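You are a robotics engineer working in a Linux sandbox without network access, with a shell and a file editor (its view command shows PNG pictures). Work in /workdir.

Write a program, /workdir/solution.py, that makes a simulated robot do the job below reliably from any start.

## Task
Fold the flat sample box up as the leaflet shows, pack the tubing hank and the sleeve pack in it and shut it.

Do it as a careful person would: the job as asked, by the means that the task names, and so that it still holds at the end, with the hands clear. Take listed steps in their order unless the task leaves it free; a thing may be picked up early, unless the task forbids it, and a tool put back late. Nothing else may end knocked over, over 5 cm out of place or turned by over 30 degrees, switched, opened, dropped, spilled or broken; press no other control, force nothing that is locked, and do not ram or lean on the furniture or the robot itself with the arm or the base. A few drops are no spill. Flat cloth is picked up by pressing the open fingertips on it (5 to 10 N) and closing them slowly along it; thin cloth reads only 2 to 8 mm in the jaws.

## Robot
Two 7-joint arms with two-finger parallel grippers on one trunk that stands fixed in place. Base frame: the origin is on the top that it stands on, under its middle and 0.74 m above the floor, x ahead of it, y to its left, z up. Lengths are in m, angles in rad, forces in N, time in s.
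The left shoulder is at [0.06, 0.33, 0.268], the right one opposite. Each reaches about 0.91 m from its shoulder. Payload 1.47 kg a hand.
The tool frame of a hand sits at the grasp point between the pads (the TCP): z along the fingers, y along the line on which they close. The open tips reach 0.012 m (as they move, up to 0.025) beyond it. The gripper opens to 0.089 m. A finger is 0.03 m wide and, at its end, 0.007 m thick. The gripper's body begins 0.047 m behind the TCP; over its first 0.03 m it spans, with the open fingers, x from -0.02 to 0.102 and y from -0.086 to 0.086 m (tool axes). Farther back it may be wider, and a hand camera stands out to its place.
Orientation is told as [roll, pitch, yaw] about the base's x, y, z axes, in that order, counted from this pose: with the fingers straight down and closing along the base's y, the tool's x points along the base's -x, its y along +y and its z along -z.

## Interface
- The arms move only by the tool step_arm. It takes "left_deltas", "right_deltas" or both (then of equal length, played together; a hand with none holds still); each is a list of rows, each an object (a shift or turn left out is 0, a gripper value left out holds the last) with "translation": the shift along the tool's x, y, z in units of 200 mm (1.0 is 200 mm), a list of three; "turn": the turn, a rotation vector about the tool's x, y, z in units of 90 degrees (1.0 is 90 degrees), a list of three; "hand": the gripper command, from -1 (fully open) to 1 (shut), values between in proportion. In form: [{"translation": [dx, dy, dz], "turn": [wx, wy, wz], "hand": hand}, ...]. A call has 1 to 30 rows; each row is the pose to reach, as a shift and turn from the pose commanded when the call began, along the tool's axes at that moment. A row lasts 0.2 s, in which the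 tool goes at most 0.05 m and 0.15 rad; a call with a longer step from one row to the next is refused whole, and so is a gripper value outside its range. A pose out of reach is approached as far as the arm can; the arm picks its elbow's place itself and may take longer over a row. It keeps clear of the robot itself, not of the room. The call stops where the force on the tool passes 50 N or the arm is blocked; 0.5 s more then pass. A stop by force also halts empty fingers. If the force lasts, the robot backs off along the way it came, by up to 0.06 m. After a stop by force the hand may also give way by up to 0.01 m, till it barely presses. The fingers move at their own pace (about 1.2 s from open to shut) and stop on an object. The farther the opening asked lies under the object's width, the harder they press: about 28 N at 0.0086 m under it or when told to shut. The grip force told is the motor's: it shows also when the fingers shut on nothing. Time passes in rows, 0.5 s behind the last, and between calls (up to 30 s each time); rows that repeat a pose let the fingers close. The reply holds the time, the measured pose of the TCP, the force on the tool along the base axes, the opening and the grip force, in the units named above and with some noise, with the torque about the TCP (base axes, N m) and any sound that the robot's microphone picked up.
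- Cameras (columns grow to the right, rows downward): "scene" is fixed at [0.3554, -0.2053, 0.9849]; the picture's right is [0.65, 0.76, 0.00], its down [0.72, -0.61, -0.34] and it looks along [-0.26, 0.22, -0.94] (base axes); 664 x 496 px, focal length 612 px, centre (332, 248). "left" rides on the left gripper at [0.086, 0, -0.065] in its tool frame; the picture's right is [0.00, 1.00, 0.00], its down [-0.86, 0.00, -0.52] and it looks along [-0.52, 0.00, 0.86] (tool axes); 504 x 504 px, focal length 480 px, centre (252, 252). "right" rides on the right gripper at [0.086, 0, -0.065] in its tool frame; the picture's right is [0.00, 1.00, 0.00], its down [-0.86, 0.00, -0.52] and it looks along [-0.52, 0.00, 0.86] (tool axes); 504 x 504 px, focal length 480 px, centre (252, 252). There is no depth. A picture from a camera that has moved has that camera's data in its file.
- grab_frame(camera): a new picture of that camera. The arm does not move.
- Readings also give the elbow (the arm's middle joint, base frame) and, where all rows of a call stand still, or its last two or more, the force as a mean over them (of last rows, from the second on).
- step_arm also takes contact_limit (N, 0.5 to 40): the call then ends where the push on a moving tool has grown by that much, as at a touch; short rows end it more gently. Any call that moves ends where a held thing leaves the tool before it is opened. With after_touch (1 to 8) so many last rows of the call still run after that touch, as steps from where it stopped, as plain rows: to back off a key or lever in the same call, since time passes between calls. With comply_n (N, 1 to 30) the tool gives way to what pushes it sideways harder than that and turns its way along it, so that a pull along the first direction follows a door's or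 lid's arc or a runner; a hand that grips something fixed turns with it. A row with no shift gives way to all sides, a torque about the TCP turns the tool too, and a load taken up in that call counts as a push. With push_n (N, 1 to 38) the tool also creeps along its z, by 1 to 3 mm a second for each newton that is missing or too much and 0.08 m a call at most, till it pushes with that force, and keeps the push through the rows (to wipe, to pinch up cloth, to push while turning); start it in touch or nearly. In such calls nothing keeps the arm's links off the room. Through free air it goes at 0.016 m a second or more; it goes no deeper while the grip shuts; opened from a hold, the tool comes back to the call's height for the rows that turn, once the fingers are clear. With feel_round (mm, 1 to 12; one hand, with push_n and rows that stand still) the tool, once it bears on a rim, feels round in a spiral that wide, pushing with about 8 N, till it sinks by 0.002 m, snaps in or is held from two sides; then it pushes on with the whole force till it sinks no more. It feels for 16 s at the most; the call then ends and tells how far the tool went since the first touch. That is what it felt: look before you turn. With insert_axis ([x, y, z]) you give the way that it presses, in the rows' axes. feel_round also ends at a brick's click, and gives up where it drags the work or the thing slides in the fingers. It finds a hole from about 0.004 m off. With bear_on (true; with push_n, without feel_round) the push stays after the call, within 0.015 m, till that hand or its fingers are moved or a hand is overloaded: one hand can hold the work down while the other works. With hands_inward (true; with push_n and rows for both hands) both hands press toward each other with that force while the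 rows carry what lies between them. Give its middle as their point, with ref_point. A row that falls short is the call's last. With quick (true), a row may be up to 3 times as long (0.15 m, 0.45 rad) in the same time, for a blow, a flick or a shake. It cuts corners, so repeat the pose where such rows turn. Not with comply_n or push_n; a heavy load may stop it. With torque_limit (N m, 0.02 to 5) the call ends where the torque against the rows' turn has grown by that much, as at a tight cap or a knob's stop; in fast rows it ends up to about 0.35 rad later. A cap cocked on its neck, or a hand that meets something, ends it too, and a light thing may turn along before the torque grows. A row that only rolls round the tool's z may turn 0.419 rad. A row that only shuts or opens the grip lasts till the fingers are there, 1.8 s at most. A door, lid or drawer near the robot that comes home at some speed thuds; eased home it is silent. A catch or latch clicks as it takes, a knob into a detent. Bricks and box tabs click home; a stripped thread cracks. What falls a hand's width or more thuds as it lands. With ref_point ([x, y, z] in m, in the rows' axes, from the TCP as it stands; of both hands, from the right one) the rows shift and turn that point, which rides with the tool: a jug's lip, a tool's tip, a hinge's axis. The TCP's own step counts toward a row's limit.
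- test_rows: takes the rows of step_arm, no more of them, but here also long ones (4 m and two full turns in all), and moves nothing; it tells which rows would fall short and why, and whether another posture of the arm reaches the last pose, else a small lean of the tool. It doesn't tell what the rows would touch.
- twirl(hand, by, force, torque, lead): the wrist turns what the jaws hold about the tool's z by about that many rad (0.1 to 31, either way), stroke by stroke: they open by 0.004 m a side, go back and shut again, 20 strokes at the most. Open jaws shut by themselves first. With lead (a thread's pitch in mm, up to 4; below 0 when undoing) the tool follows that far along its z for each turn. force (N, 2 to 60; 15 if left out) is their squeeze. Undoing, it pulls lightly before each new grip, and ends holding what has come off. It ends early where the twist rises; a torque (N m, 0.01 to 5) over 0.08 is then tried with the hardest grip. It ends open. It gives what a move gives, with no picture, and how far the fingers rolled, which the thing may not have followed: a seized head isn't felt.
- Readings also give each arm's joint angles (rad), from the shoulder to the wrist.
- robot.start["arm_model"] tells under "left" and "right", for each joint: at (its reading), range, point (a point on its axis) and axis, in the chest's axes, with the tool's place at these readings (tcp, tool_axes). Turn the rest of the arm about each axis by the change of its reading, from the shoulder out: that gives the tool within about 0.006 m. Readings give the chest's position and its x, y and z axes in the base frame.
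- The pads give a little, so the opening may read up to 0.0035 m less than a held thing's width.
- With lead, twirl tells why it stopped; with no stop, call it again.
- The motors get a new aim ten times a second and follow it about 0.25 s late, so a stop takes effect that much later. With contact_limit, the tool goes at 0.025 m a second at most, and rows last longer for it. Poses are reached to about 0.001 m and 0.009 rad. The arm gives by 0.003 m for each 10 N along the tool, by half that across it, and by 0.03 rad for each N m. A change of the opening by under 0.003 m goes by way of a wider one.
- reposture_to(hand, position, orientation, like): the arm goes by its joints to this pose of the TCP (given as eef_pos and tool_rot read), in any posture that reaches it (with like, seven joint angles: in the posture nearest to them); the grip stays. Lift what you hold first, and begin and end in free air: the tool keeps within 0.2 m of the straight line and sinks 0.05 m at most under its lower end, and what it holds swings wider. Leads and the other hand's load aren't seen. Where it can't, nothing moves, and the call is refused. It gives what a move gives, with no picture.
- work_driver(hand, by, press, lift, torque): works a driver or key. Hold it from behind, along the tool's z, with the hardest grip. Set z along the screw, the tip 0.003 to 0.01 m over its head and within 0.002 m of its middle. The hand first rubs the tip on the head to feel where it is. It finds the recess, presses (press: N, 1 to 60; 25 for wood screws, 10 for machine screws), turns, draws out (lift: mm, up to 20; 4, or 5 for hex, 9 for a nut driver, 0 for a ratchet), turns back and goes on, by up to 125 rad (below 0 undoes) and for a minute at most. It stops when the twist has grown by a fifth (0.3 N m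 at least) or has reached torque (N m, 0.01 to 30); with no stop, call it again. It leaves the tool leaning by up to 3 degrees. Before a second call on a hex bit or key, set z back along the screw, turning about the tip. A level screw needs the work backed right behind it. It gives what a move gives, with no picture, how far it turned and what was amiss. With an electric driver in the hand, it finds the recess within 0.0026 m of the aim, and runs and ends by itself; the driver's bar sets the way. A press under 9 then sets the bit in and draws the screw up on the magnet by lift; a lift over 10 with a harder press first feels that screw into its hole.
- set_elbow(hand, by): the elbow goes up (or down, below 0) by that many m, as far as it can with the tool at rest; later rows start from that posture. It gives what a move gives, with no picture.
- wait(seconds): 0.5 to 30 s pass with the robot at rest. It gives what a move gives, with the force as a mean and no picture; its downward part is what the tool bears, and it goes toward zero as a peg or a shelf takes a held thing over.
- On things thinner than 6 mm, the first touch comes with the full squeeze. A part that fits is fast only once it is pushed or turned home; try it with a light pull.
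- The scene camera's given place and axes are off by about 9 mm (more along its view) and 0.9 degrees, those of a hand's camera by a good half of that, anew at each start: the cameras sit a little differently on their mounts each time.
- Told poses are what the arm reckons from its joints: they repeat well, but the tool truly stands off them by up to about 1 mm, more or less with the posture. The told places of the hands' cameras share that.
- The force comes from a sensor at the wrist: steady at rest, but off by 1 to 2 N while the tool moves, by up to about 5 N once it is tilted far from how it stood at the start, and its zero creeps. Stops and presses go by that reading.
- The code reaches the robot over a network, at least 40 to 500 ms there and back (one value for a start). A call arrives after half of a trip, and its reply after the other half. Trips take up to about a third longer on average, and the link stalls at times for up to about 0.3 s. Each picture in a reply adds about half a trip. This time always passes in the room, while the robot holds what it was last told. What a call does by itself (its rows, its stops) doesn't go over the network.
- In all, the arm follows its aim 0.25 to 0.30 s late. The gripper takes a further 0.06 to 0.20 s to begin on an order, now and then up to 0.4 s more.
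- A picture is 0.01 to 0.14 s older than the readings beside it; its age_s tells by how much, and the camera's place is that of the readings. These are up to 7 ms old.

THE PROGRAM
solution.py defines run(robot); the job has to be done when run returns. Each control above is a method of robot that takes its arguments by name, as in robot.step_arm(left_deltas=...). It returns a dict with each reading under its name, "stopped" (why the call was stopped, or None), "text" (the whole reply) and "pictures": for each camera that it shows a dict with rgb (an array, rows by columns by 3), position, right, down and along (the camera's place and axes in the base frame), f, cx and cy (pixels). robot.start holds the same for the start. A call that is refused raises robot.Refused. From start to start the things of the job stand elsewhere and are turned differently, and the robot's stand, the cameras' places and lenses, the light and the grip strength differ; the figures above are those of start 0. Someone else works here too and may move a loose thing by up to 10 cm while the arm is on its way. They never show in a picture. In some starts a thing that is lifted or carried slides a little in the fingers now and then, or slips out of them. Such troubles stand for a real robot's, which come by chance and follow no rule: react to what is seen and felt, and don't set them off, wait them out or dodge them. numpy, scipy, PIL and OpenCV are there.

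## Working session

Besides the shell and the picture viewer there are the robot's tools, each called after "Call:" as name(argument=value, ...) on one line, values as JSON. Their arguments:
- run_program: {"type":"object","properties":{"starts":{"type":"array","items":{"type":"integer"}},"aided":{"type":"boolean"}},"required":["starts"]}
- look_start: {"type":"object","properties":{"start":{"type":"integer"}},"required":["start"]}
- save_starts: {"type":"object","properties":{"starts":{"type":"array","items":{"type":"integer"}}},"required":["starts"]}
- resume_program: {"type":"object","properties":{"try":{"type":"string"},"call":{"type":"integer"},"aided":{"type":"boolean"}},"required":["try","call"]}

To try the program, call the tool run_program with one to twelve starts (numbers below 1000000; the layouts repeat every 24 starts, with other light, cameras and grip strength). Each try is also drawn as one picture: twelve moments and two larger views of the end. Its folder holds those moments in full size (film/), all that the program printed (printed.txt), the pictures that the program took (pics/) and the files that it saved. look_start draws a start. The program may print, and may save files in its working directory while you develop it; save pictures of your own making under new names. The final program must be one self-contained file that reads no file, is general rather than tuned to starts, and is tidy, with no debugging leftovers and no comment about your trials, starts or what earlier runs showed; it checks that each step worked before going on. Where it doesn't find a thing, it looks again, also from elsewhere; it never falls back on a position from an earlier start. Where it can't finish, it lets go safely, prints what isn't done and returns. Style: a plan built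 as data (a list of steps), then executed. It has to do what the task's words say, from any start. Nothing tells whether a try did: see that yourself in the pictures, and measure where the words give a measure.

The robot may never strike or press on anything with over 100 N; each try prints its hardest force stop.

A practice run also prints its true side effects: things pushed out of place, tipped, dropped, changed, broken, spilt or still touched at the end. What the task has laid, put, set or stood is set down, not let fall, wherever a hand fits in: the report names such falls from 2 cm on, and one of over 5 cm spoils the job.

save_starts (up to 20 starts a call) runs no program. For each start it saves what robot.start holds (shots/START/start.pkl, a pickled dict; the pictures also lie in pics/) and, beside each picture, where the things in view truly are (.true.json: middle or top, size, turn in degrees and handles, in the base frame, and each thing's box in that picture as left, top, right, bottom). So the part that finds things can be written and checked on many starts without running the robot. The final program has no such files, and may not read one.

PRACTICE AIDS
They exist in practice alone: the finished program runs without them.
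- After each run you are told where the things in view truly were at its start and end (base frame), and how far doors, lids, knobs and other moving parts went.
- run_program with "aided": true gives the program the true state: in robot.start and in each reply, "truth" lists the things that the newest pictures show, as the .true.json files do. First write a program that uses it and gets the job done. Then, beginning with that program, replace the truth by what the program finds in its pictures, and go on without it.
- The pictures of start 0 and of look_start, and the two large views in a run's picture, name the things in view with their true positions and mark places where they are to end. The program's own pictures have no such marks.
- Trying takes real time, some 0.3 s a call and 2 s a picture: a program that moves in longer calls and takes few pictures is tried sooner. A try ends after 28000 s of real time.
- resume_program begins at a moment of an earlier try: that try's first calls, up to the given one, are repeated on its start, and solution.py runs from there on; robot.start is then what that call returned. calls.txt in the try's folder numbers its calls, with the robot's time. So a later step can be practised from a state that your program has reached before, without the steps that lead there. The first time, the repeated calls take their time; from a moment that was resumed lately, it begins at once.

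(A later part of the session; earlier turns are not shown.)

```bash
cd /workdir && sed -n 1030,1361p solution.py
```

```text
        if not place:
            raise Failed(f'the {thing.name} is nowhere to be seen')
        self.things[thing] = place
        return place

    # ---- moving the box

    def move_box(self, goal):
        walls = [panel for panel in HANDLES if self.angles[panel] > 75]
        if walls:
            self.slide_box(*HANDLES[walls[0]], goal)
        else:
            self.drag_blank(goal)

    def drag_blank(self, goal):
        paths, end = plan_drag(self.box, goal)
        self.approach({hand: replace(path[0], gap=0) for hand, path in paths.items()})
        self.arms.go({hand: [path[0].shifted(45 * UP)] for hand, path in paths.items()})
        self.lower({hand: [path[0].shifted(4 * UP, wait=2)] for hand, path in paths.items()})
        for hand in HANDS:
            self.arms.tare(hand)
        self.arms.go({hand: [path[0].shifted(-UP, step=2, wait=1)] for hand, path in paths.items()})
        self.arms.press(dict.fromkeys(HANDS, 7 * UP))
        self.box = end
        self.arms.go({hand: [way.shifted(self.arms.aim[hand].tip - path[0].tip) for way in path] for hand, path in paths.items()})

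    def slide_box(self, hand, x, y, cam, goal):
        """Pinches a standing wall and slides the box by it."""
        start, axes = self.box, attitude(cam)
        self.approach({hand: self.at([x, y, 14], axes, gap=28)})
        self.go(hand, self.at([x, y, 60], axes))
        self.lower({hand: [self.at([x, y, 14], axes)]})
        self.go(hand, self.at([x, y, 14], axes, gap=0))
        if self.arms.gap(hand) < 1:
            raise Failed('the fingers missed the wall')
        self.box = goal
        self.go(hand, *[start.toward(goal, t).way([x, y, 14], axes, step=12) for t in np.linspace(0, 1, 10)], holding=True)
        self.go(hand, self.at([x, y, 14], axes, gap=28))

    # ---- folding

    def begin(self, hand, way, hold, newtons=33, brace=8):
        """Brings one hand over its work and holds the box down with the other."""
        self.approach({hand: way, hold.hand: self.at(hold.tip(), hold.axes, gap=0)})
        self.go(hold.hand, self.at(hold.tip(45), hold.axes))
        self.lower({hold.hand: [self.at(hold.tip(4), hold.axes, wait=2)]})
        self.arms.tare(hold.hand)
        self.go(hold.hand, self.at(hold.tip(-3), hold.axes, step=2, wait=1))
        self.arms.press({hold.hand: newtons * UP - brace * heading(self.box.yaw + hold.brace)})
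        self.confirm(hand)

    def beside(self, crease):
        """Gives waypoints by the fingers' distance from the crease and their height over the table."""
        out, axes = heading(crease.az), attitude(crease.az + crease.twist)
        offset = out * (crease.hinge + finger_reach(axes, out)) + heading(crease.az + 90) * crease.along
        return lambda u, z, **options: self.at(offset + out * u + UP * z, axes, gap=0, **options)

    def lift_edge(self, crease):
        """Bears on the edge of a flat panel and takes it up by friction, till its crease is broken."""
        hand, length, at, outward = crease.hand, crease.length, self.beside(crease), heading(self.box.yaw + crease.az)
        self.go(hand, at(length + 7, 70), at(length + 7, 8), at(length + 7, 2.5, step=3, wait=2))
        self.arms.tare(hand)
        self.go(hand, at(length + 3, 2.5, step=4), at(length + 3, -1, step=1, wait=1))
        on_table = self.arms.aim[hand].tip[0] < TABLE_REACH - 10
        if not on_table:
            self.go(hand, at(length + 3, -4, step=0.75, wait=2))
            on_table = self.arms.force(hand)[2] > 5
        z = -1 if on_table else -4   # beyond the table's edge the card droops
        self.go(hand, at(length + 3, z, step=3), at(length - 2, z, step=1.5, wait=2))
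        self.arms.press({hand: 16 * outward + 3 * on_table * UP, OTHER[hand]: 33 * UP - 8 * outward})
        start = self.arms.aim[hand]
        bearable = 13 if self.failures else 11.5   # a harder push would buckle a knee
        surplus = self.arms.force(hand) @ outward - bearable if crease.knee else 0
        self.go(hand, *[start.shifted((length * (cos(a) - 1) + max(0, surplus) / 2.3 * min(1, (a - 3) / 6)) * outward + length * sin(a) * UP,
                                      step=4) for a in range(3, 52, 3)])
        if np.linalg.norm(self.arms.force(hand)) < 1.8:
            raise Failed('the finger slid off the edge')

    def get_behind(self, crease, lifted):
        at, length = self.beside(crease), crease.length
        away = [at(length * cos(50) + 4, length * sin(50) + 3, step=5), at(length + 7, length * sin(50) + 3, step=15)]
        self.go(crease.hand, *(away if lifted else [at(length + 7, 70)]), at(length + 7, 5, step=20))

    def push_over(self, crease, angle):
        """Pushes a panel that stands up a little over to that angle, from where it springs back part of the way."""
        hand, length, at, arm = crease.hand, crease.length, self.beside(crease), 0.8 * crease.length
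        ways = [at(length - 2, 5, step=10)]
        for a in range(25, 91, 13):
            ways.append(at(length * cos(a) + 1.5 * sin(a) - 4 + a / 30, np.clip(length * sin(a) - 9, 5, arm), step=8))
        for a in np.arange(angle, 95, -9)[::-1]:
            radius, height = arm - crease.knee, 1.5 + crease.knee
            ways.append(at(radius * cos(a) + 1.5 * sin(a) - 1.5, height + radius * sin(a) - 1.5 * cos(a), step=4 if a < 140 else 1))
        self.go(hand, *ways[:-1], replace(ways[-1], wait=crease.dwell))
        if np.linalg.norm(self.arms.force(hand)) < 2:
            raise Failed('the finger slid off the panel')
        self.go(hand, at(5, arm + 3, step=15), at(length - 5, arm + 3, step=15), at(length, 70))

    def fold(self, crease, hold, angle):
        self.begin(crease.hand, self.beside(crease)(crease.length + 7, 0), hold)
        flat = crease.length * sin(self.angles[crease.panel]) < 10
        if flat:
            self.lift_edge(crease)
        if not crease.knee:
            holder = self.arms.aim[hold.hand]
            self.go(hold.hand, holder.shifted((self.arms.measured(hold.hand).tip - holder.tip) / 2, step=3))
        self.get_behind(crease, flat)
        self.push_over(crease, angle)

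    def fold_ears(self, side, hold):
        """Sweeps both ears of a standing side round to its inner face, then sets the side upright again."""
        hand, axes = OTHER[hold.hand], attitude(90 - 90 * side)

        def at(end, a, z=5.5, step=15, wait=0):
            normal = np.array([side * cos(a), end * sin(a), 0])
            return self.at(np.array([side * 81.5, end * 60.7, z]) + 28 * np.array([-side * sin(a), end * cos(a), 0])
                           + normal * (1.5 + finger_reach(axes, normal)), axes, step=step, gap=0, wait=wait)

        self.begin(hand, at(1, -62), hold, 17, 4)
        for end in (1, -1):
            self.go(hand, at(end, -62, 65, 40), *[at(end, a) for a in range(-62, 180, 15)], at(end, 180, step=5, wait=3),
                    *[at(end, a) for a in (150, 120, 90, 70)], at(end, 70, 65, 30))
        self.go(hand, *[self.at([side * x, 0, z], axes, step=step, wait=wait) for x, z, step, wait in (
            (120, 65, 40, 0), (120, 33, 40, 0), (108, 33, 10, 0), (96.5, 33, 3, 5), (106, 33, 3, 0), (115, 70, 40, 0))])

    def roll_in(self, hold, gap=29):
        """Takes the front wall between the open jaws, stands it up, pinches the inner wall down and presses its tabs home."""
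        def astride(y, z, lean, **options):
            middle = np.array([-10, y + gap / 2 * cos(lean), z + gap / 2 * sin(lean)])
            return self.at(middle, attitude(0, lean, -90), gap=gap, **options)

        def at(y, z, **options):
            return self.at([-10, y, z], attitude(0), **options)

        self.begin('right', astride(-150, 50, 55), hold)
        if self.angles['front wall'] < 75:
            self.arms.sounds = ''
            self.go('right', astride(-150, 50, 55), astride(-135, 28, 55), astride(-110, 26, 55, step=10), astride(-67, 27, 55, step=4, wait=2))
            self.go('right', *[astride(y, z, lean, step=2) for y, z, lean in ((-66.5, 24, 42), (-66, 20, 33), (-65.5, 15, 15), (-66, 14, 0))])
        else:
            self.go('right', astride(-73, 70, 0), astride(-73, 25, 0, step=8), astride(-68, 14, 0, step=3))
        if self.arms.gap('right') < gap + 3.5:   # else the inner wall has caught on the ears and props the jaws open
            self.go('right', astride(-67, 9, 0, step=1.5), astride(-67, 2, 0, step=1.5, wait=2))
            for opening, y in ((19, -57.5), (12, -60), *[(6, -60.5), (0, -60.5)] * 3):
                if self.arms.order['right'] != 0 or self.arms.gap('right') > 12:
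                    self.go('right', at(y, 3.5, gap=opening, step=1.5, wait=4))
        if self.arms.gap('right') > 12:
            self.set_gaps({'right': FULL_GAP})
            raise Failed('the inner wall did not go down')
        self.box = self.box.moved(y=self.box.to_local(self.arms.measured('right').tip)[1] + 61)
        self.go('right', at(-61, 3.5, gap=36))
        self.go('right', at(-61, 80, step=12))
        self.go('right', at(-58, 80), at(-58, 60, gap=0, wait=3), at(-58, 47, step=4, wait=2), at(-58, 35, step=1, wait=4), at(-58, 70, step=10))
        if 'click' not in self.arms.sounds:
            raise Failed('the tabs did not click home')

    def lift_lid(self, hold):
        """Pinches the standing flap and lifts the lid by it, so that a finger fits behind the lid afterwards."""
        def on_flap(back, up=9, pull=0, **options):
            return self.at(on_panel('lid', {'back wall': back}, [39, 220.5 + pull, up]), attitude(0, min(back, 36), -90), **options)

        rest = max(0, round(self.angles['back wall'] + 0.75 * self.angles['lid']))
        self.begin('left', on_flap(rest, 60, 7, gap=36), hold, 22, 0)
        self.go('left', on_flap(rest, 60, 7), on_flap(rest, 9, 7, step=15), on_flap(rest, gap=0, step=1, wait=4))
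        if not self.arms.holds('left'):
            raise Failed('the fingers missed the flap')
        self.go('left', *[on_flap(a, pull=min(2.5, a / 4), step=10) for a in range(rest + 2, 58, 4)], on_flap(58, pull=2.5, step=5, wait=5))
        self.go('left', *[on_flap(a, step=15) for a in range(56, 23, -4)], on_flap(24, 9, 6, gap=36, step=1, wait=4), on_flap(24, 55, 6, step=15))

    def raise_back_wall(self, hold):
        """Gets a finger behind the lid and sweeps it up with the back wall."""
        def behind(back, lid, step):
            axes, angles = attitude(90, 20, 90), {'back wall': back, 'lid': lid}
            if back + lid < 70:
                edge = on_panel('lid', angles, [58, 222, 0])
                corner = edge + min(25, (edge[2] - 3 - 31 * sin(20)) / cos(20)) * axes[:, 2]
            else:
                corner = on_panel('lid', angles, [58, 197, 0])
            return self.at(corner + 15.5 * axes[:, 0], axes, step=step, gap=0)

        first, outward = max(7, round(self.angles['back wall']) - 5), heading(self.box.yaw + 90)
        start = behind(first, 0, 40).shifted(24 * outward)
        self.begin('left', start, hold, 22, 0)
        self.go('left', start, *[behind(a, 0, 12) for a in range(first, 90, 5)], behind(90, 0, 12), replace(behind(90, 6, 8), wait=3),
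                *[behind(a, 0, 20) for a in range(90, 24, -10)], behind(30, 0, 20).shifted(30 * outward))

    def shut_lid(self, hold):
        """With the jaws open across the lid, the rear finger folds it down while the front one tucks the flap in."""
        def astride(back, lid, along, lean, gap, step=40, wait=0):
            axes, angles = attitude(180, lean, 90), {'back wall': back, 'lid': lid}
            if back + lid + lean < 90:
                rear = on_panel('lid', angles, [0, 222, 0]) + (118 - along) * axes[:, 2]
            else:
                rear = on_panel('lid', angles, [0, 103 + along, 0])
            return self.at(rear - gap / 2 * axes[:, 1] + shortening(gap) * axes[:, 2], axes, gap=gap, step=step, wait=wait)

        back, lid = self.angles['back wall'] - 8, max(0, self.angles['lid'] - 8)
        start = astride(back, lid, *SWEEP[0][2:5]).shifted(8 * heading(self.box.yaw + 90))
        self.begin('left', start, hold, 28, 5)
        self.arms.bear(hold.hand)
        self.arms.tare('left')
        self.go('left', start, *[astride(row[0], max(lid, row[1]), *row[2:]) for row in SWEEP if row[0] > back + 2])
        if not self.go('left', *[astride(*row) for row in CATCH], contact_limit=16):
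            raise Failed('the lid caught on something')
        for _ in range(5):
            self.go('left', *[astride(*row) for row in TUCK])
            if self.arms.force('left')[2] < 10:
                break
            self.box = self.box.moved(y=3)   # the flap's edge stands on the front wall: push it farther in
        else:
            raise Failed('the flap would not go in behind the front wall')
        self.go('left', *[astride(*row) for row in PRESS])
        self.go('left', self.arms.aim['left'].shifted(110 * heading(self.box.yaw + 90) + 70 * UP, step=25, wait=0))

    # ---- the things

    def obstacles(self, thing):
        box = self.box.to_base(box_points({name: 90 if angle > 78 else angle for name, angle in self.angles.items()}))
        others = [place.to_base(other.points()) for other, place in self.things.items() if other is not thing]
        return cKDTree(np.concatenate([box[box[:, 2] > 5], *others]))

    def floor_under(self, place):
        return 3 * bool((np.abs(self.box.to_local([place.x, place.y, 0])[:2]) < (80, 62)).all())

    def put_aside(self, thing):
        source = self.seek(thing)
        spare = [place for place in SPARE_PLACES if not any(place.near(at, 12 if other is thing else 105) for other, at in self.things.items())]
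        for side, grips in itertools.product((1, -1), (thing.grips, thing.awkward_grips)):
            for place in [place for place in spare if side * place.y * source.y >= 0]:
                plan = plan_carry(thing.turned(source), [place.moved(yaw=a) for a in (0, 180)], grips, self.obstacles(thing), self.shunned)
                if plan:
                    return self.carry(thing, *plan)
        raise Failed(f'no hand can take the {thing.name}')

    def pack(self, thing, x, y, yaws):
        goals = [self.box.moved(x, y, yaw) for yaw in yaws]
        plan = plan_carry(thing.turned(self.seek(thing)), goals, thing.grips, self.obstacles(thing), self.shunned)
        if not plan:
            self.put_aside(thing)
            raise Failed(f'the {thing.name} had to be laid where a hand can take it to the box')
        self.carry(thing, *plan)
        self.withdraw()
        place = self.eyes.find(self.views(AT_BOX), thing, goals[0])
        if not place or not place.near(goals[0], 12):
            raise Failed(f'the {thing.name} does not lie in its place in the box')
        self.packed.add(thing)

    def carry(self, thing, hand, grip, lean, source, goal, clear):
        self.set_gaps({hand: grip.opening})
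        self.shunned.add((hand, grip, lean))   # till the arm has shown that it can take this pose
        self.travel({hand: self.cruise(grip.way(source, lean))})
        self.go(hand, grip.way(source, lean, 95 - 1.5 * lean))   # from there the camera has it in the middle of its picture
        seen = self.eyes.find([self.eyes.view(hand)], thing, source)
        source = seen and thing.like(seen, source)
        if not source:
            raise Failed(f'the {thing.name} is no longer where it was seen')
        taken = grip.way(source, lean, self.floor_under(source))
        self.go(hand, taken.shifted(40 * UP))
        self.lower({hand: [replace(taken, wait=1)]})
        self.shunned.clear()
        self.go(hand, replace(taken, gap=grip.width - 8))
        width = self.arms.gap(hand)
        if abs(width - grip.width + 1) > 5:
            raise Failed(f'the fingers did not get the {thing.name}')
        line = self.eyes.top_line(hand, thing)
        laid = replace(grip, askew=0).way(goal, lean, self.floor_under(goal))
        arc = round_shoulder(hand, taken.shifted(clear * UP), laid.shifted(clear * UP))
        try:
            for leg in ([replace(arc[0], step=10, wait=3)], arc):
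                self.go(hand, *leg, holding=True)
                if not self.arms.holds(hand):
                    raise Failed(f'the {thing.name} slipped out of the fingers')
                if self.eyes.shift_of(hand, thing, line) > 30 or self.arms.gap(hand) < width - 2:
                    raise Failed(f'the {thing.name} slid in the fingers')
        except Failed:
            if self.arms.holds(hand):
                way_back = round_shoulder(hand, self.arms.aim[hand], arc[0]) if leg is arc else []
                self.set_down(hand, grip, [way.shifted(20 * UP) for way in way_back], taken)
            raise
        self.set_down(hand, grip, [], laid)
        self.things[thing] = goal

    def set_down(self, hand, grip, ways, place):
        self.go(hand, *ways, replace(place, tip=np.array([*place.tip[:2], min(self.arms.aim[hand].tip[2], place.tip[2] + 55)]), step=15), holding=True)
        self.go(hand, place.shifted(0.5 * UP, wait=1), holding=True, contact_limit=6)
        self.set_gaps({hand: grip.width + 9})


# ---------------------------------------------------------------- the plan

ON_FLOOR_LEFT = Hold('right', -26, 20, attitude(205, 30, 205), 0)
ON_FLOOR_RIGHT = Hold('left', 26, 20, attitude(-25, 30, -25), 180)
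ON_FLOOR_BACK = Hold('left', 5, 26, attitude(60, 32, 60), -90)
ON_FLOOR_FRONT = Hold('right', 34, -8, attitude(-90, 20, -90), 90)
ON_LID_RIGHT = Hold('right', 26, 172, attitude(0, 28, 0), 180)
ON_LID_LEFT = Hold('left', -26, 172, attitude(180, 28, 180), 0)
ON_LID_FRONT = Hold('right', 39, 130, attitude(0, 28, -90), 90)
ON_FRONT_CORNER = Hold('right', 86.5, -60, attitude(0, 28, 0), 170, z=31.5)

PLAN = [
    Step('find the blank, the hank and the pack', Job.survey),
    Step('raise the right side', Job.fold, (Crease('right side', 'left', 0, 81.5, 39, 20, -15, dwell=60), ON_FLOOR_LEFT, 167),
         SIDES_PLACE, {'right side': 89}),
    Step('raise the left side', Job.fold, (Crease('left side', 'right', 180, 81.5, 39, -20, 15, dwell=60), ON_FLOOR_RIGHT, 167),
         SIDES_PLACE, {'left side': 89}),
    Step('fold the right ears in', Job.fold_ears, (1, ON_FLOOR_LEFT), SIDES_PLACE, {'right front ear': 90, 'right back ear': 90}),
    Step('fold the left ears in', Job.fold_ears, (-1, ON_FLOOR_RIGHT), SIDES_PLACE, {'left front ear': 90, 'left back ear': 90}),
    Step('raise the front wall', Job.fold, (Crease('front wall', 'right', -90, 64, 82.5, 0, 15, knee=39.2), ON_FLOOR_BACK, 180),
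         FRONT_PLACE, {'front wall': 52, 'wall top': 38}),
    Step('roll the inner wall in', Job.roll_in, (ON_FLOOR_BACK,), FRONT_PLACE, {'front wall': 89, 'wall top': 88, 'inner wall': 91},
         locks=('front wall', 'wall top', 'inner wall', 'left side', 'right side', 'left front ear', 'right front ear')),
    Step('fold the left wing', Job.fold, (Crease('left wing', 'left', 180, 77, 30, -172, -15), ON_LID_RIGHT, 174),
         LID_PLACE, {'left wing': 92}),
    Step('fold the flap', Job.fold, (Crease('flap', 'left', 90, 221, 30.5, -39, -15), ON_LID_FRONT, 117), LID_PLACE, {'flap': 57}),
    Step('fold the right wing', Job.fold, (Crease('right wing', 'right', 0, 77, 30, 172, 15), ON_LID_LEFT, 177),
         LID_PLACE, {'right wing': 92}),
    Step('lift the lid off the table', Job.lift_lid, (ON_FLOOR_FRONT,), LID_PLACE, {'back wall': 22}),
    Step('raise the back wall', Job.raise_back_wall, (ON_FLOOR_FRONT,), LID_PLACE, {'back wall': 38}),
    Step('pack the tubing hank', Job.pack, (HANK, -25, 2, (-90, -50, -130, 90)), LID_PLACE),
    Step('pack the sleeve pack', Job.pack, (PACK, 44, 2, (90, -90)), LID_PLACE),
    Step('shut the lid', Job.shut_lid, (ON_FRONT_CORNER,), LID_PLACE, {'back wall': 87, 'lid': 93, 'flap': 87}, lid_under=58),
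]


def run(robot):
    job = Job(robot)
    for index, step in enumerate(PLAN):
        try:
            job.carry_out(step)
        except (Failed, robot.Refused) as why:
            print(f'Stopped, as {why}. Not done: ' + '; '.join(rest.name for rest in PLAN[index:]) + '.')
            return
    print('The box is folded, packed and shut.')
```

```bash
cd /workdir && md5sum solution.py && cp solution.py tmp/final_A.py
```

```text
0c494132884bb7dfede242cc8e3c6d48  solution.py
```

Call:
run_program(starts=[108,109,110,111,112,113,114,115,116,117,118,119], aided=false)

```text
start 108: the program ran to its end; ended at 966 s after 482 calls; force stops 0; side effects: none; picture: runs/090_start108/film.png
truly, at the start (base frame, m): flat sample box middle [0.132, -0.105, 0.002], turned 96.0 degrees; tubing hank middle [0.223, -0.302, 0.009], turned 38.0 degrees; flat sample box inside top [0.13, -0.105, 0.003], turned 96.0 degrees; sleeve pack middle [0.119, 0.106, 0.013], turned 82.0 degrees; flat sample box inner wall middle [0.26, -0.09, 0.002], turned to 0.0 degrees (shut 90.0, open 0.0); flat sample box wall top middle [0.238, -0.093, 0.002], turned to -0.0 degrees (shut 90.0, open 0.0); flat sample box front wall middle [0.215, -0.095, 0.002], turned to -0.0 degrees (shut 90.0, open 0.0); flat sample box left front ear middle [0.227, -0.195, 0.002], turned to -0.0 degrees (shut 90.0, open 0.0); flat sample box right front ear middle [0.205, 0.005, 0.002], turned to -0.0 degrees (shut 90.0, open 0.0); flat sample box left side middle [0.143, -0.205, 0.002], turned to 0.0 degrees (shut 90.0, open 0.0); flat sample box right side middle [0.12, -0.004, 0.002], turned to 0.0 degrees (shut 90.0, open 0.0)
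truly, at the end (base frame, m): flat sample box middle [0.208, -0.058, 0.002], turned -1.0 degrees; flat sample box inside top [0.208, -0.056, 0.003], turned -1.0 degrees; flat sample box wall top middle [0.207, -0.119, 0.041], turned to 89.8 degrees (shut 90.0, open 0.0); flat sample box lid middle [0.208, -0.051, 0.041], turned to 93.1 degrees (shut 90.0, open 0.0); flat sample box lid flap middle [0.207, -0.111, 0.026], turned to 86.0 degrees (shut 90.0, open 0.0); flat sample box right lid wing middle [0.284, -0.054, 0.026], turned to 93.0 degrees (shut 90.0, open 0.0); flat sample box front wall middle [0.207, -0.122, 0.021], turned to 89.2 degrees (shut 90.0, open 0.0); flat sample box inner wall middle [0.207, -0.115, 0.021], turned to 89.1 degrees (shut 90.0, open 0.0); flat sample box right side middle [0.289, -0.059, 0.021], turned to 91.9 degrees (shut 90.0, open 0.0); flat sample box back wall middle [0.208, 0.007, 0.021], turned to 86.7 degrees (shut 90.0, open 0.0); flat sample box left lid wing middle [0.131, -0.053, 0.026], turned to 92.3 degrees (shut 90.0, open 0.0); flat sample box left side middle [0.126, -0.057, 0.021], turned to 90.3 degrees (shut 90.0, open 0.0); yellow probe sleeve middle [0.202, 0.399, 0.007], turned -90.0 degrees; blue probe sleeve middle [0.25, 0.426, 0.007], turned -90.0 degrees
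truly, parts that move: flat sample box inner wall turns from 90 (shut) to 0 (open) degrees: 0 at the start, 0 to 108.4 on the way, 89.1 at the end; flat sample box wall top turns from 90 (shut) to 0 (open) degrees: -0 at the start, -0 to 99 on the way, 89.8 at the end; flat sample box front wall turns from 90 (shut) to 0 (open) degrees: -0 at the start, -0.1 to 91.3 on the way, 89.2 at the end; flat sample box left front ear turns from 90 (shut) to 0 (open) degrees: -0 at the start, -73.4 to 146.5 on the way, 89.5 at the end; flat sample box right front ear turns from 90 (shut) to 0 (open) degrees: -0 at the start, -76.3 to 145.9 on the way, 89.5 at the end; flat sample box left side turns from 90 (shut) to 0 (open) degrees: 0 at the start, 0 to 158.8 on the way, 90.3 at the end; flat sample box right side turns from 90 (shut) to 0 (open) degrees: 0 at the start, -0.1 to 159.7 on the way, 91.9 at the end; flat sample box left back ear turns from 90 (shut) to 0 (open) degrees: 0 at the start, -73.3 to 114.8 on the way, 89.3 at the end
roll_in: the inner wall did not go down
The box is folded, packed and shut.

start 109: the program ran to its end; ended at 1001 s after 483 calls; force stops 0; side effects: none; picture: runs/090_start109/film.png
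truly, at the start (base frame, m): flat sample box middle [0.25, -0.114, 0.002], turned 101.0 degrees; tubing hank middle [0.22, -0.376, 0.009], turned -145.0 degrees; flat sample box inside top [0.248, -0.114, 0.003], turned 101.0 degrees; sleeve pack middle [0.188, 0.091, 0.013], turned -36.0 degrees; flat sample box inner wall middle [0.377, -0.09, 0.002], turned to 0.0 degrees (shut 90.0, open 0.0); flat sample box wall top middle [0.355, -0.094, 0.002], turned to -0.0 degrees (shut 90.0, open 0.0); flat sample box right front ear middle [0.315, 0.001, 0.002], turned to -0.0 degrees (shut 90.0, open 0.0); flat sample box front wall middle [0.332, -0.099, 0.002], turned to -0.0 degrees (shut 90.0, open 0.0); flat sample box left front ear middle [0.352, -0.198, 0.002], turned to -0.0 degrees (shut 90.0, open 0.0); flat sample box right side middle [0.232, -0.015, 0.002], turned to 0.0 degrees (shut 90.0, open 0.0); flat sample box left side middle [0.269, -0.213, 0.002], turned to 0.0 degrees (shut 90.0, open 0.0); flat sample box right back ear middle [0.15, -0.03, 0.002], turned to 0.0 degrees (shut 90.0, open 0.0); flat sample box back wall middle [0.168, -0.129, 0.002], turned to -0.0 degrees (shut 90.0, open 0.0); flat sample box left back ear middle [0.187, -0.228, 0.002], turned to 0.0 degrees (shut 90.0, open 0.0)
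truly, at the end (base frame, m): flat sample box middle [0.206, -0.059, 0.002], turned -1.0 degrees; flat sample box inside top [0.206, -0.057, 0.003], turned -1.0 degrees; flat sample box wall top middle [0.205, -0.12, 0.041], turned to 87.6 degrees (shut 90.0, open 0.0); flat sample box lid middle [0.206, -0.052, 0.039], turned to 94.4 degrees (shut 90.0, open 0.0); flat sample box right lid wing middle [0.282, -0.055, 0.025], turned to 93.4 degrees (shut 90.0, open 0.0); flat sample box lid flap middle [0.205, -0.112, 0.023], turned to 84.9 degrees (shut 90.0, open 0.0); flat sample box right side middle [0.287, -0.06, 0.021], turned to 92.0 degrees (shut 90.0, open 0.0); flat sample box inner wall middle [0.205, -0.116, 0.022], turned to 91.4 degrees (shut 90.0, open 0.0); flat sample box front wall middle [0.205, -0.123, 0.021], turned to 89.2 degrees (shut 90.0, open 0.0); flat sample box back wall middle [0.207, 0.006, 0.021], turned to 86.9 degrees (shut 90.0, open 0.0); flat sample box left lid wing middle [0.13, -0.053, 0.025], turned to 93.1 degrees (shut 90.0, open 0.0); flat sample box left side middle [0.124, -0.058, 0.021], turned to 90.1 degrees (shut 90.0, open 0.0); yellow probe sleeve middle [0.302, 0.399, 0.007], turned -90.0 degrees; green probe sleeve middle [0.206, 0.406, 0.007], turned -90.0 degrees; red probe sleeve middle [0.254, 0.434, 0.007], turned -90.0 degrees
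truly, parts that move: flat sample box inner wall turns from 90 (shut) to 0 (open) degrees: 0 at the start, 0 to 107.4 on the way, 91.4 at the end; flat sample box wall top turns from 90 (shut) to 0 (open) degrees: -0 at the start, -0.1 to 98.4 on the way, 87.6 at the end; flat sample box right front ear turns from 90 (shut) to 0 (open) degrees: -0 at the start, -75 to 146.5 on the way, 89.5 at the end; flat sample box front wall turns from 90 (shut) to 0 (open) degrees: -0 at the start, -0 to 91.1 on the way, 89.2 at the end; flat sample box left front ear turns from 90 (shut) to 0 (open) degrees: -0 at the start, -72.9 to 146.4 on the way, 89.5 at the end; flat sample box right side turns from 90 (shut) to 0 (open) degrees: 0 at the start, -0.1 to 159.3 on the way, 92 at the end; flat sample box left side turns from 90 (shut) to 0 (open) degrees: 0 at the start, 0 to 158.7 on the way, 90.1 at the end; flat sample box right back ear turns from 90 (shut) to 0 (open) degrees: 0 at the start, -74.9 to 115.1 on the way, 89.4 at the end
fold: the finger slid off the edge
The box is folded, packed and shut.

start 110: the program ran to its end; ended at 1103 s after 504 calls; force stops 0; side effects: none; picture: runs/090_start110/film.png
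truly, at the start (base frame, m): flat sample box middle [0.18, -0.102, 0.002], turned 92.0 degrees; tubing hank middle [0.258, -0.326, 0.009], turned 61.0 degrees; flat sample box inside top [0.178, -0.103, 0.003], turned 92.0 degrees; sleeve pack middle [0.141, 0.218, 0.013], turned -170.0 degrees; flat sample box left front ear middle [0.268, -0.2, 0.002], turned to -0.0 degrees (shut 90.0, open 0.0); flat sample box inner wall middle [0.309, -0.098, 0.002], turned to 0.0 degrees (shut 90.0, open 0.0); flat sample box right front ear middle [0.261, 0.001, 0.002], turned to -0.0 degrees (shut 90.0, open 0.0); flat sample box wall top middle [0.286, -0.099, 0.002], turned to -0.0 degrees (shut 90.0, open 0.0); flat sample box front wall middle [0.263, -0.1, 0.002], turned to -0.0 degrees (shut 90.0, open 0.0); flat sample box left side middle [0.183, -0.204, 0.002], turned to 0.0 degrees (shut 90.0, open 0.0); flat sample box right side middle [0.176, -0.001, 0.002], turned to 0.0 degrees (shut 90.0, open 0.0)
truly, at the end (base frame, m): flat sample box middle [0.205, -0.059, 0.002], turned -1.0 degrees; flat sample box inside top [0.205, -0.057, 0.003], turned -1.0 degrees; flat sample box wall top middle [0.204, -0.12, 0.041], turned to 88.1 degrees (shut 90.0, open 0.0); flat sample box lid middle [0.206, -0.052, 0.04], turned to 93.5 degrees (shut 90.0, open 0.0); flat sample box right lid wing middle [0.282, -0.055, 0.026], turned to 93.3 degrees (shut 90.0, open 0.0); flat sample box lid flap middle [0.205, -0.112, 0.025], turned to 85.7 degrees (shut 90.0, open 0.0); flat sample box right side middle [0.286, -0.06, 0.021], turned to 92.0 degrees (shut 90.0, open 0.0); flat sample box inner wall middle [0.205, -0.116, 0.022], turned to 91.0 degrees (shut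 90.0, open 0.0); flat sample box front wall middle [0.204, -0.123, 0.021], turned to 89.2 degrees (shut 90.0, open 0.0); flat sample box back wall middle [0.206, 0.006, 0.021], turned to 86.8 degrees (shut 90.0, open 0.0); flat sample box left lid wing middle [0.129, -0.053, 0.026], turned to 92.8 degrees (shut 90.0, open 0.0); flat sample box left side middle [0.124, -0.057, 0.021], turned to 90.2 degrees (shut 90.0, open 0.0); yellow probe sleeve middle [0.252, 0.449, 0.007], turned -90.0 degrees
truly, parts that move: flat sample box left front ear turns from 90 (shut) to 0 (open) degrees: -0 at the start, -73.6 to 140.3 on the way, 89.5 at the end; flat sample box inner wall turns from 90 (shut) to 0 (open) degrees: 0 at the start, -0.7 to 108.6 on the way, 91 at the end; flat sample box right front ear turns from 90 (shut) to 0 (open) degrees: -0 at the start, -74.2 to 143.3 on the way, 89.5 at the end; flat sample box wall top turns from 90 (shut) to 0 (open) degrees: -0 at the start, -0.5 to 99 on the way, 88.1 at the end; flat sample box front wall turns from 90 (shut) to 0 (open) degrees: -0 at the start, -0 to 91.3 on the way, 89.2 at the end; flat sample box left side turns from 90 (shut) to 0 (open) degrees: 0 at the start, 0 to 158.9 on the way, 90.2 at the end; flat sample box right side turns from 90 (shut) to 0 (open) degrees: 0 at the start, -0.1 to 159.1 on the way, 92 at the end; flat sample box left back ear turns from 90 (shut) to 0 (open) degrees: 0 at the start, -73.6 to 116.8 on the way, 89.3 at the end
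fold: the finger slid off the edge
roll_in: the inner wall did not go down
The box is folded, packed and shut.

start 111: the program ran to its end; ended at 1127 s after 518 calls; force stops 0; side effects: none; picture: runs/090_start111/film.png
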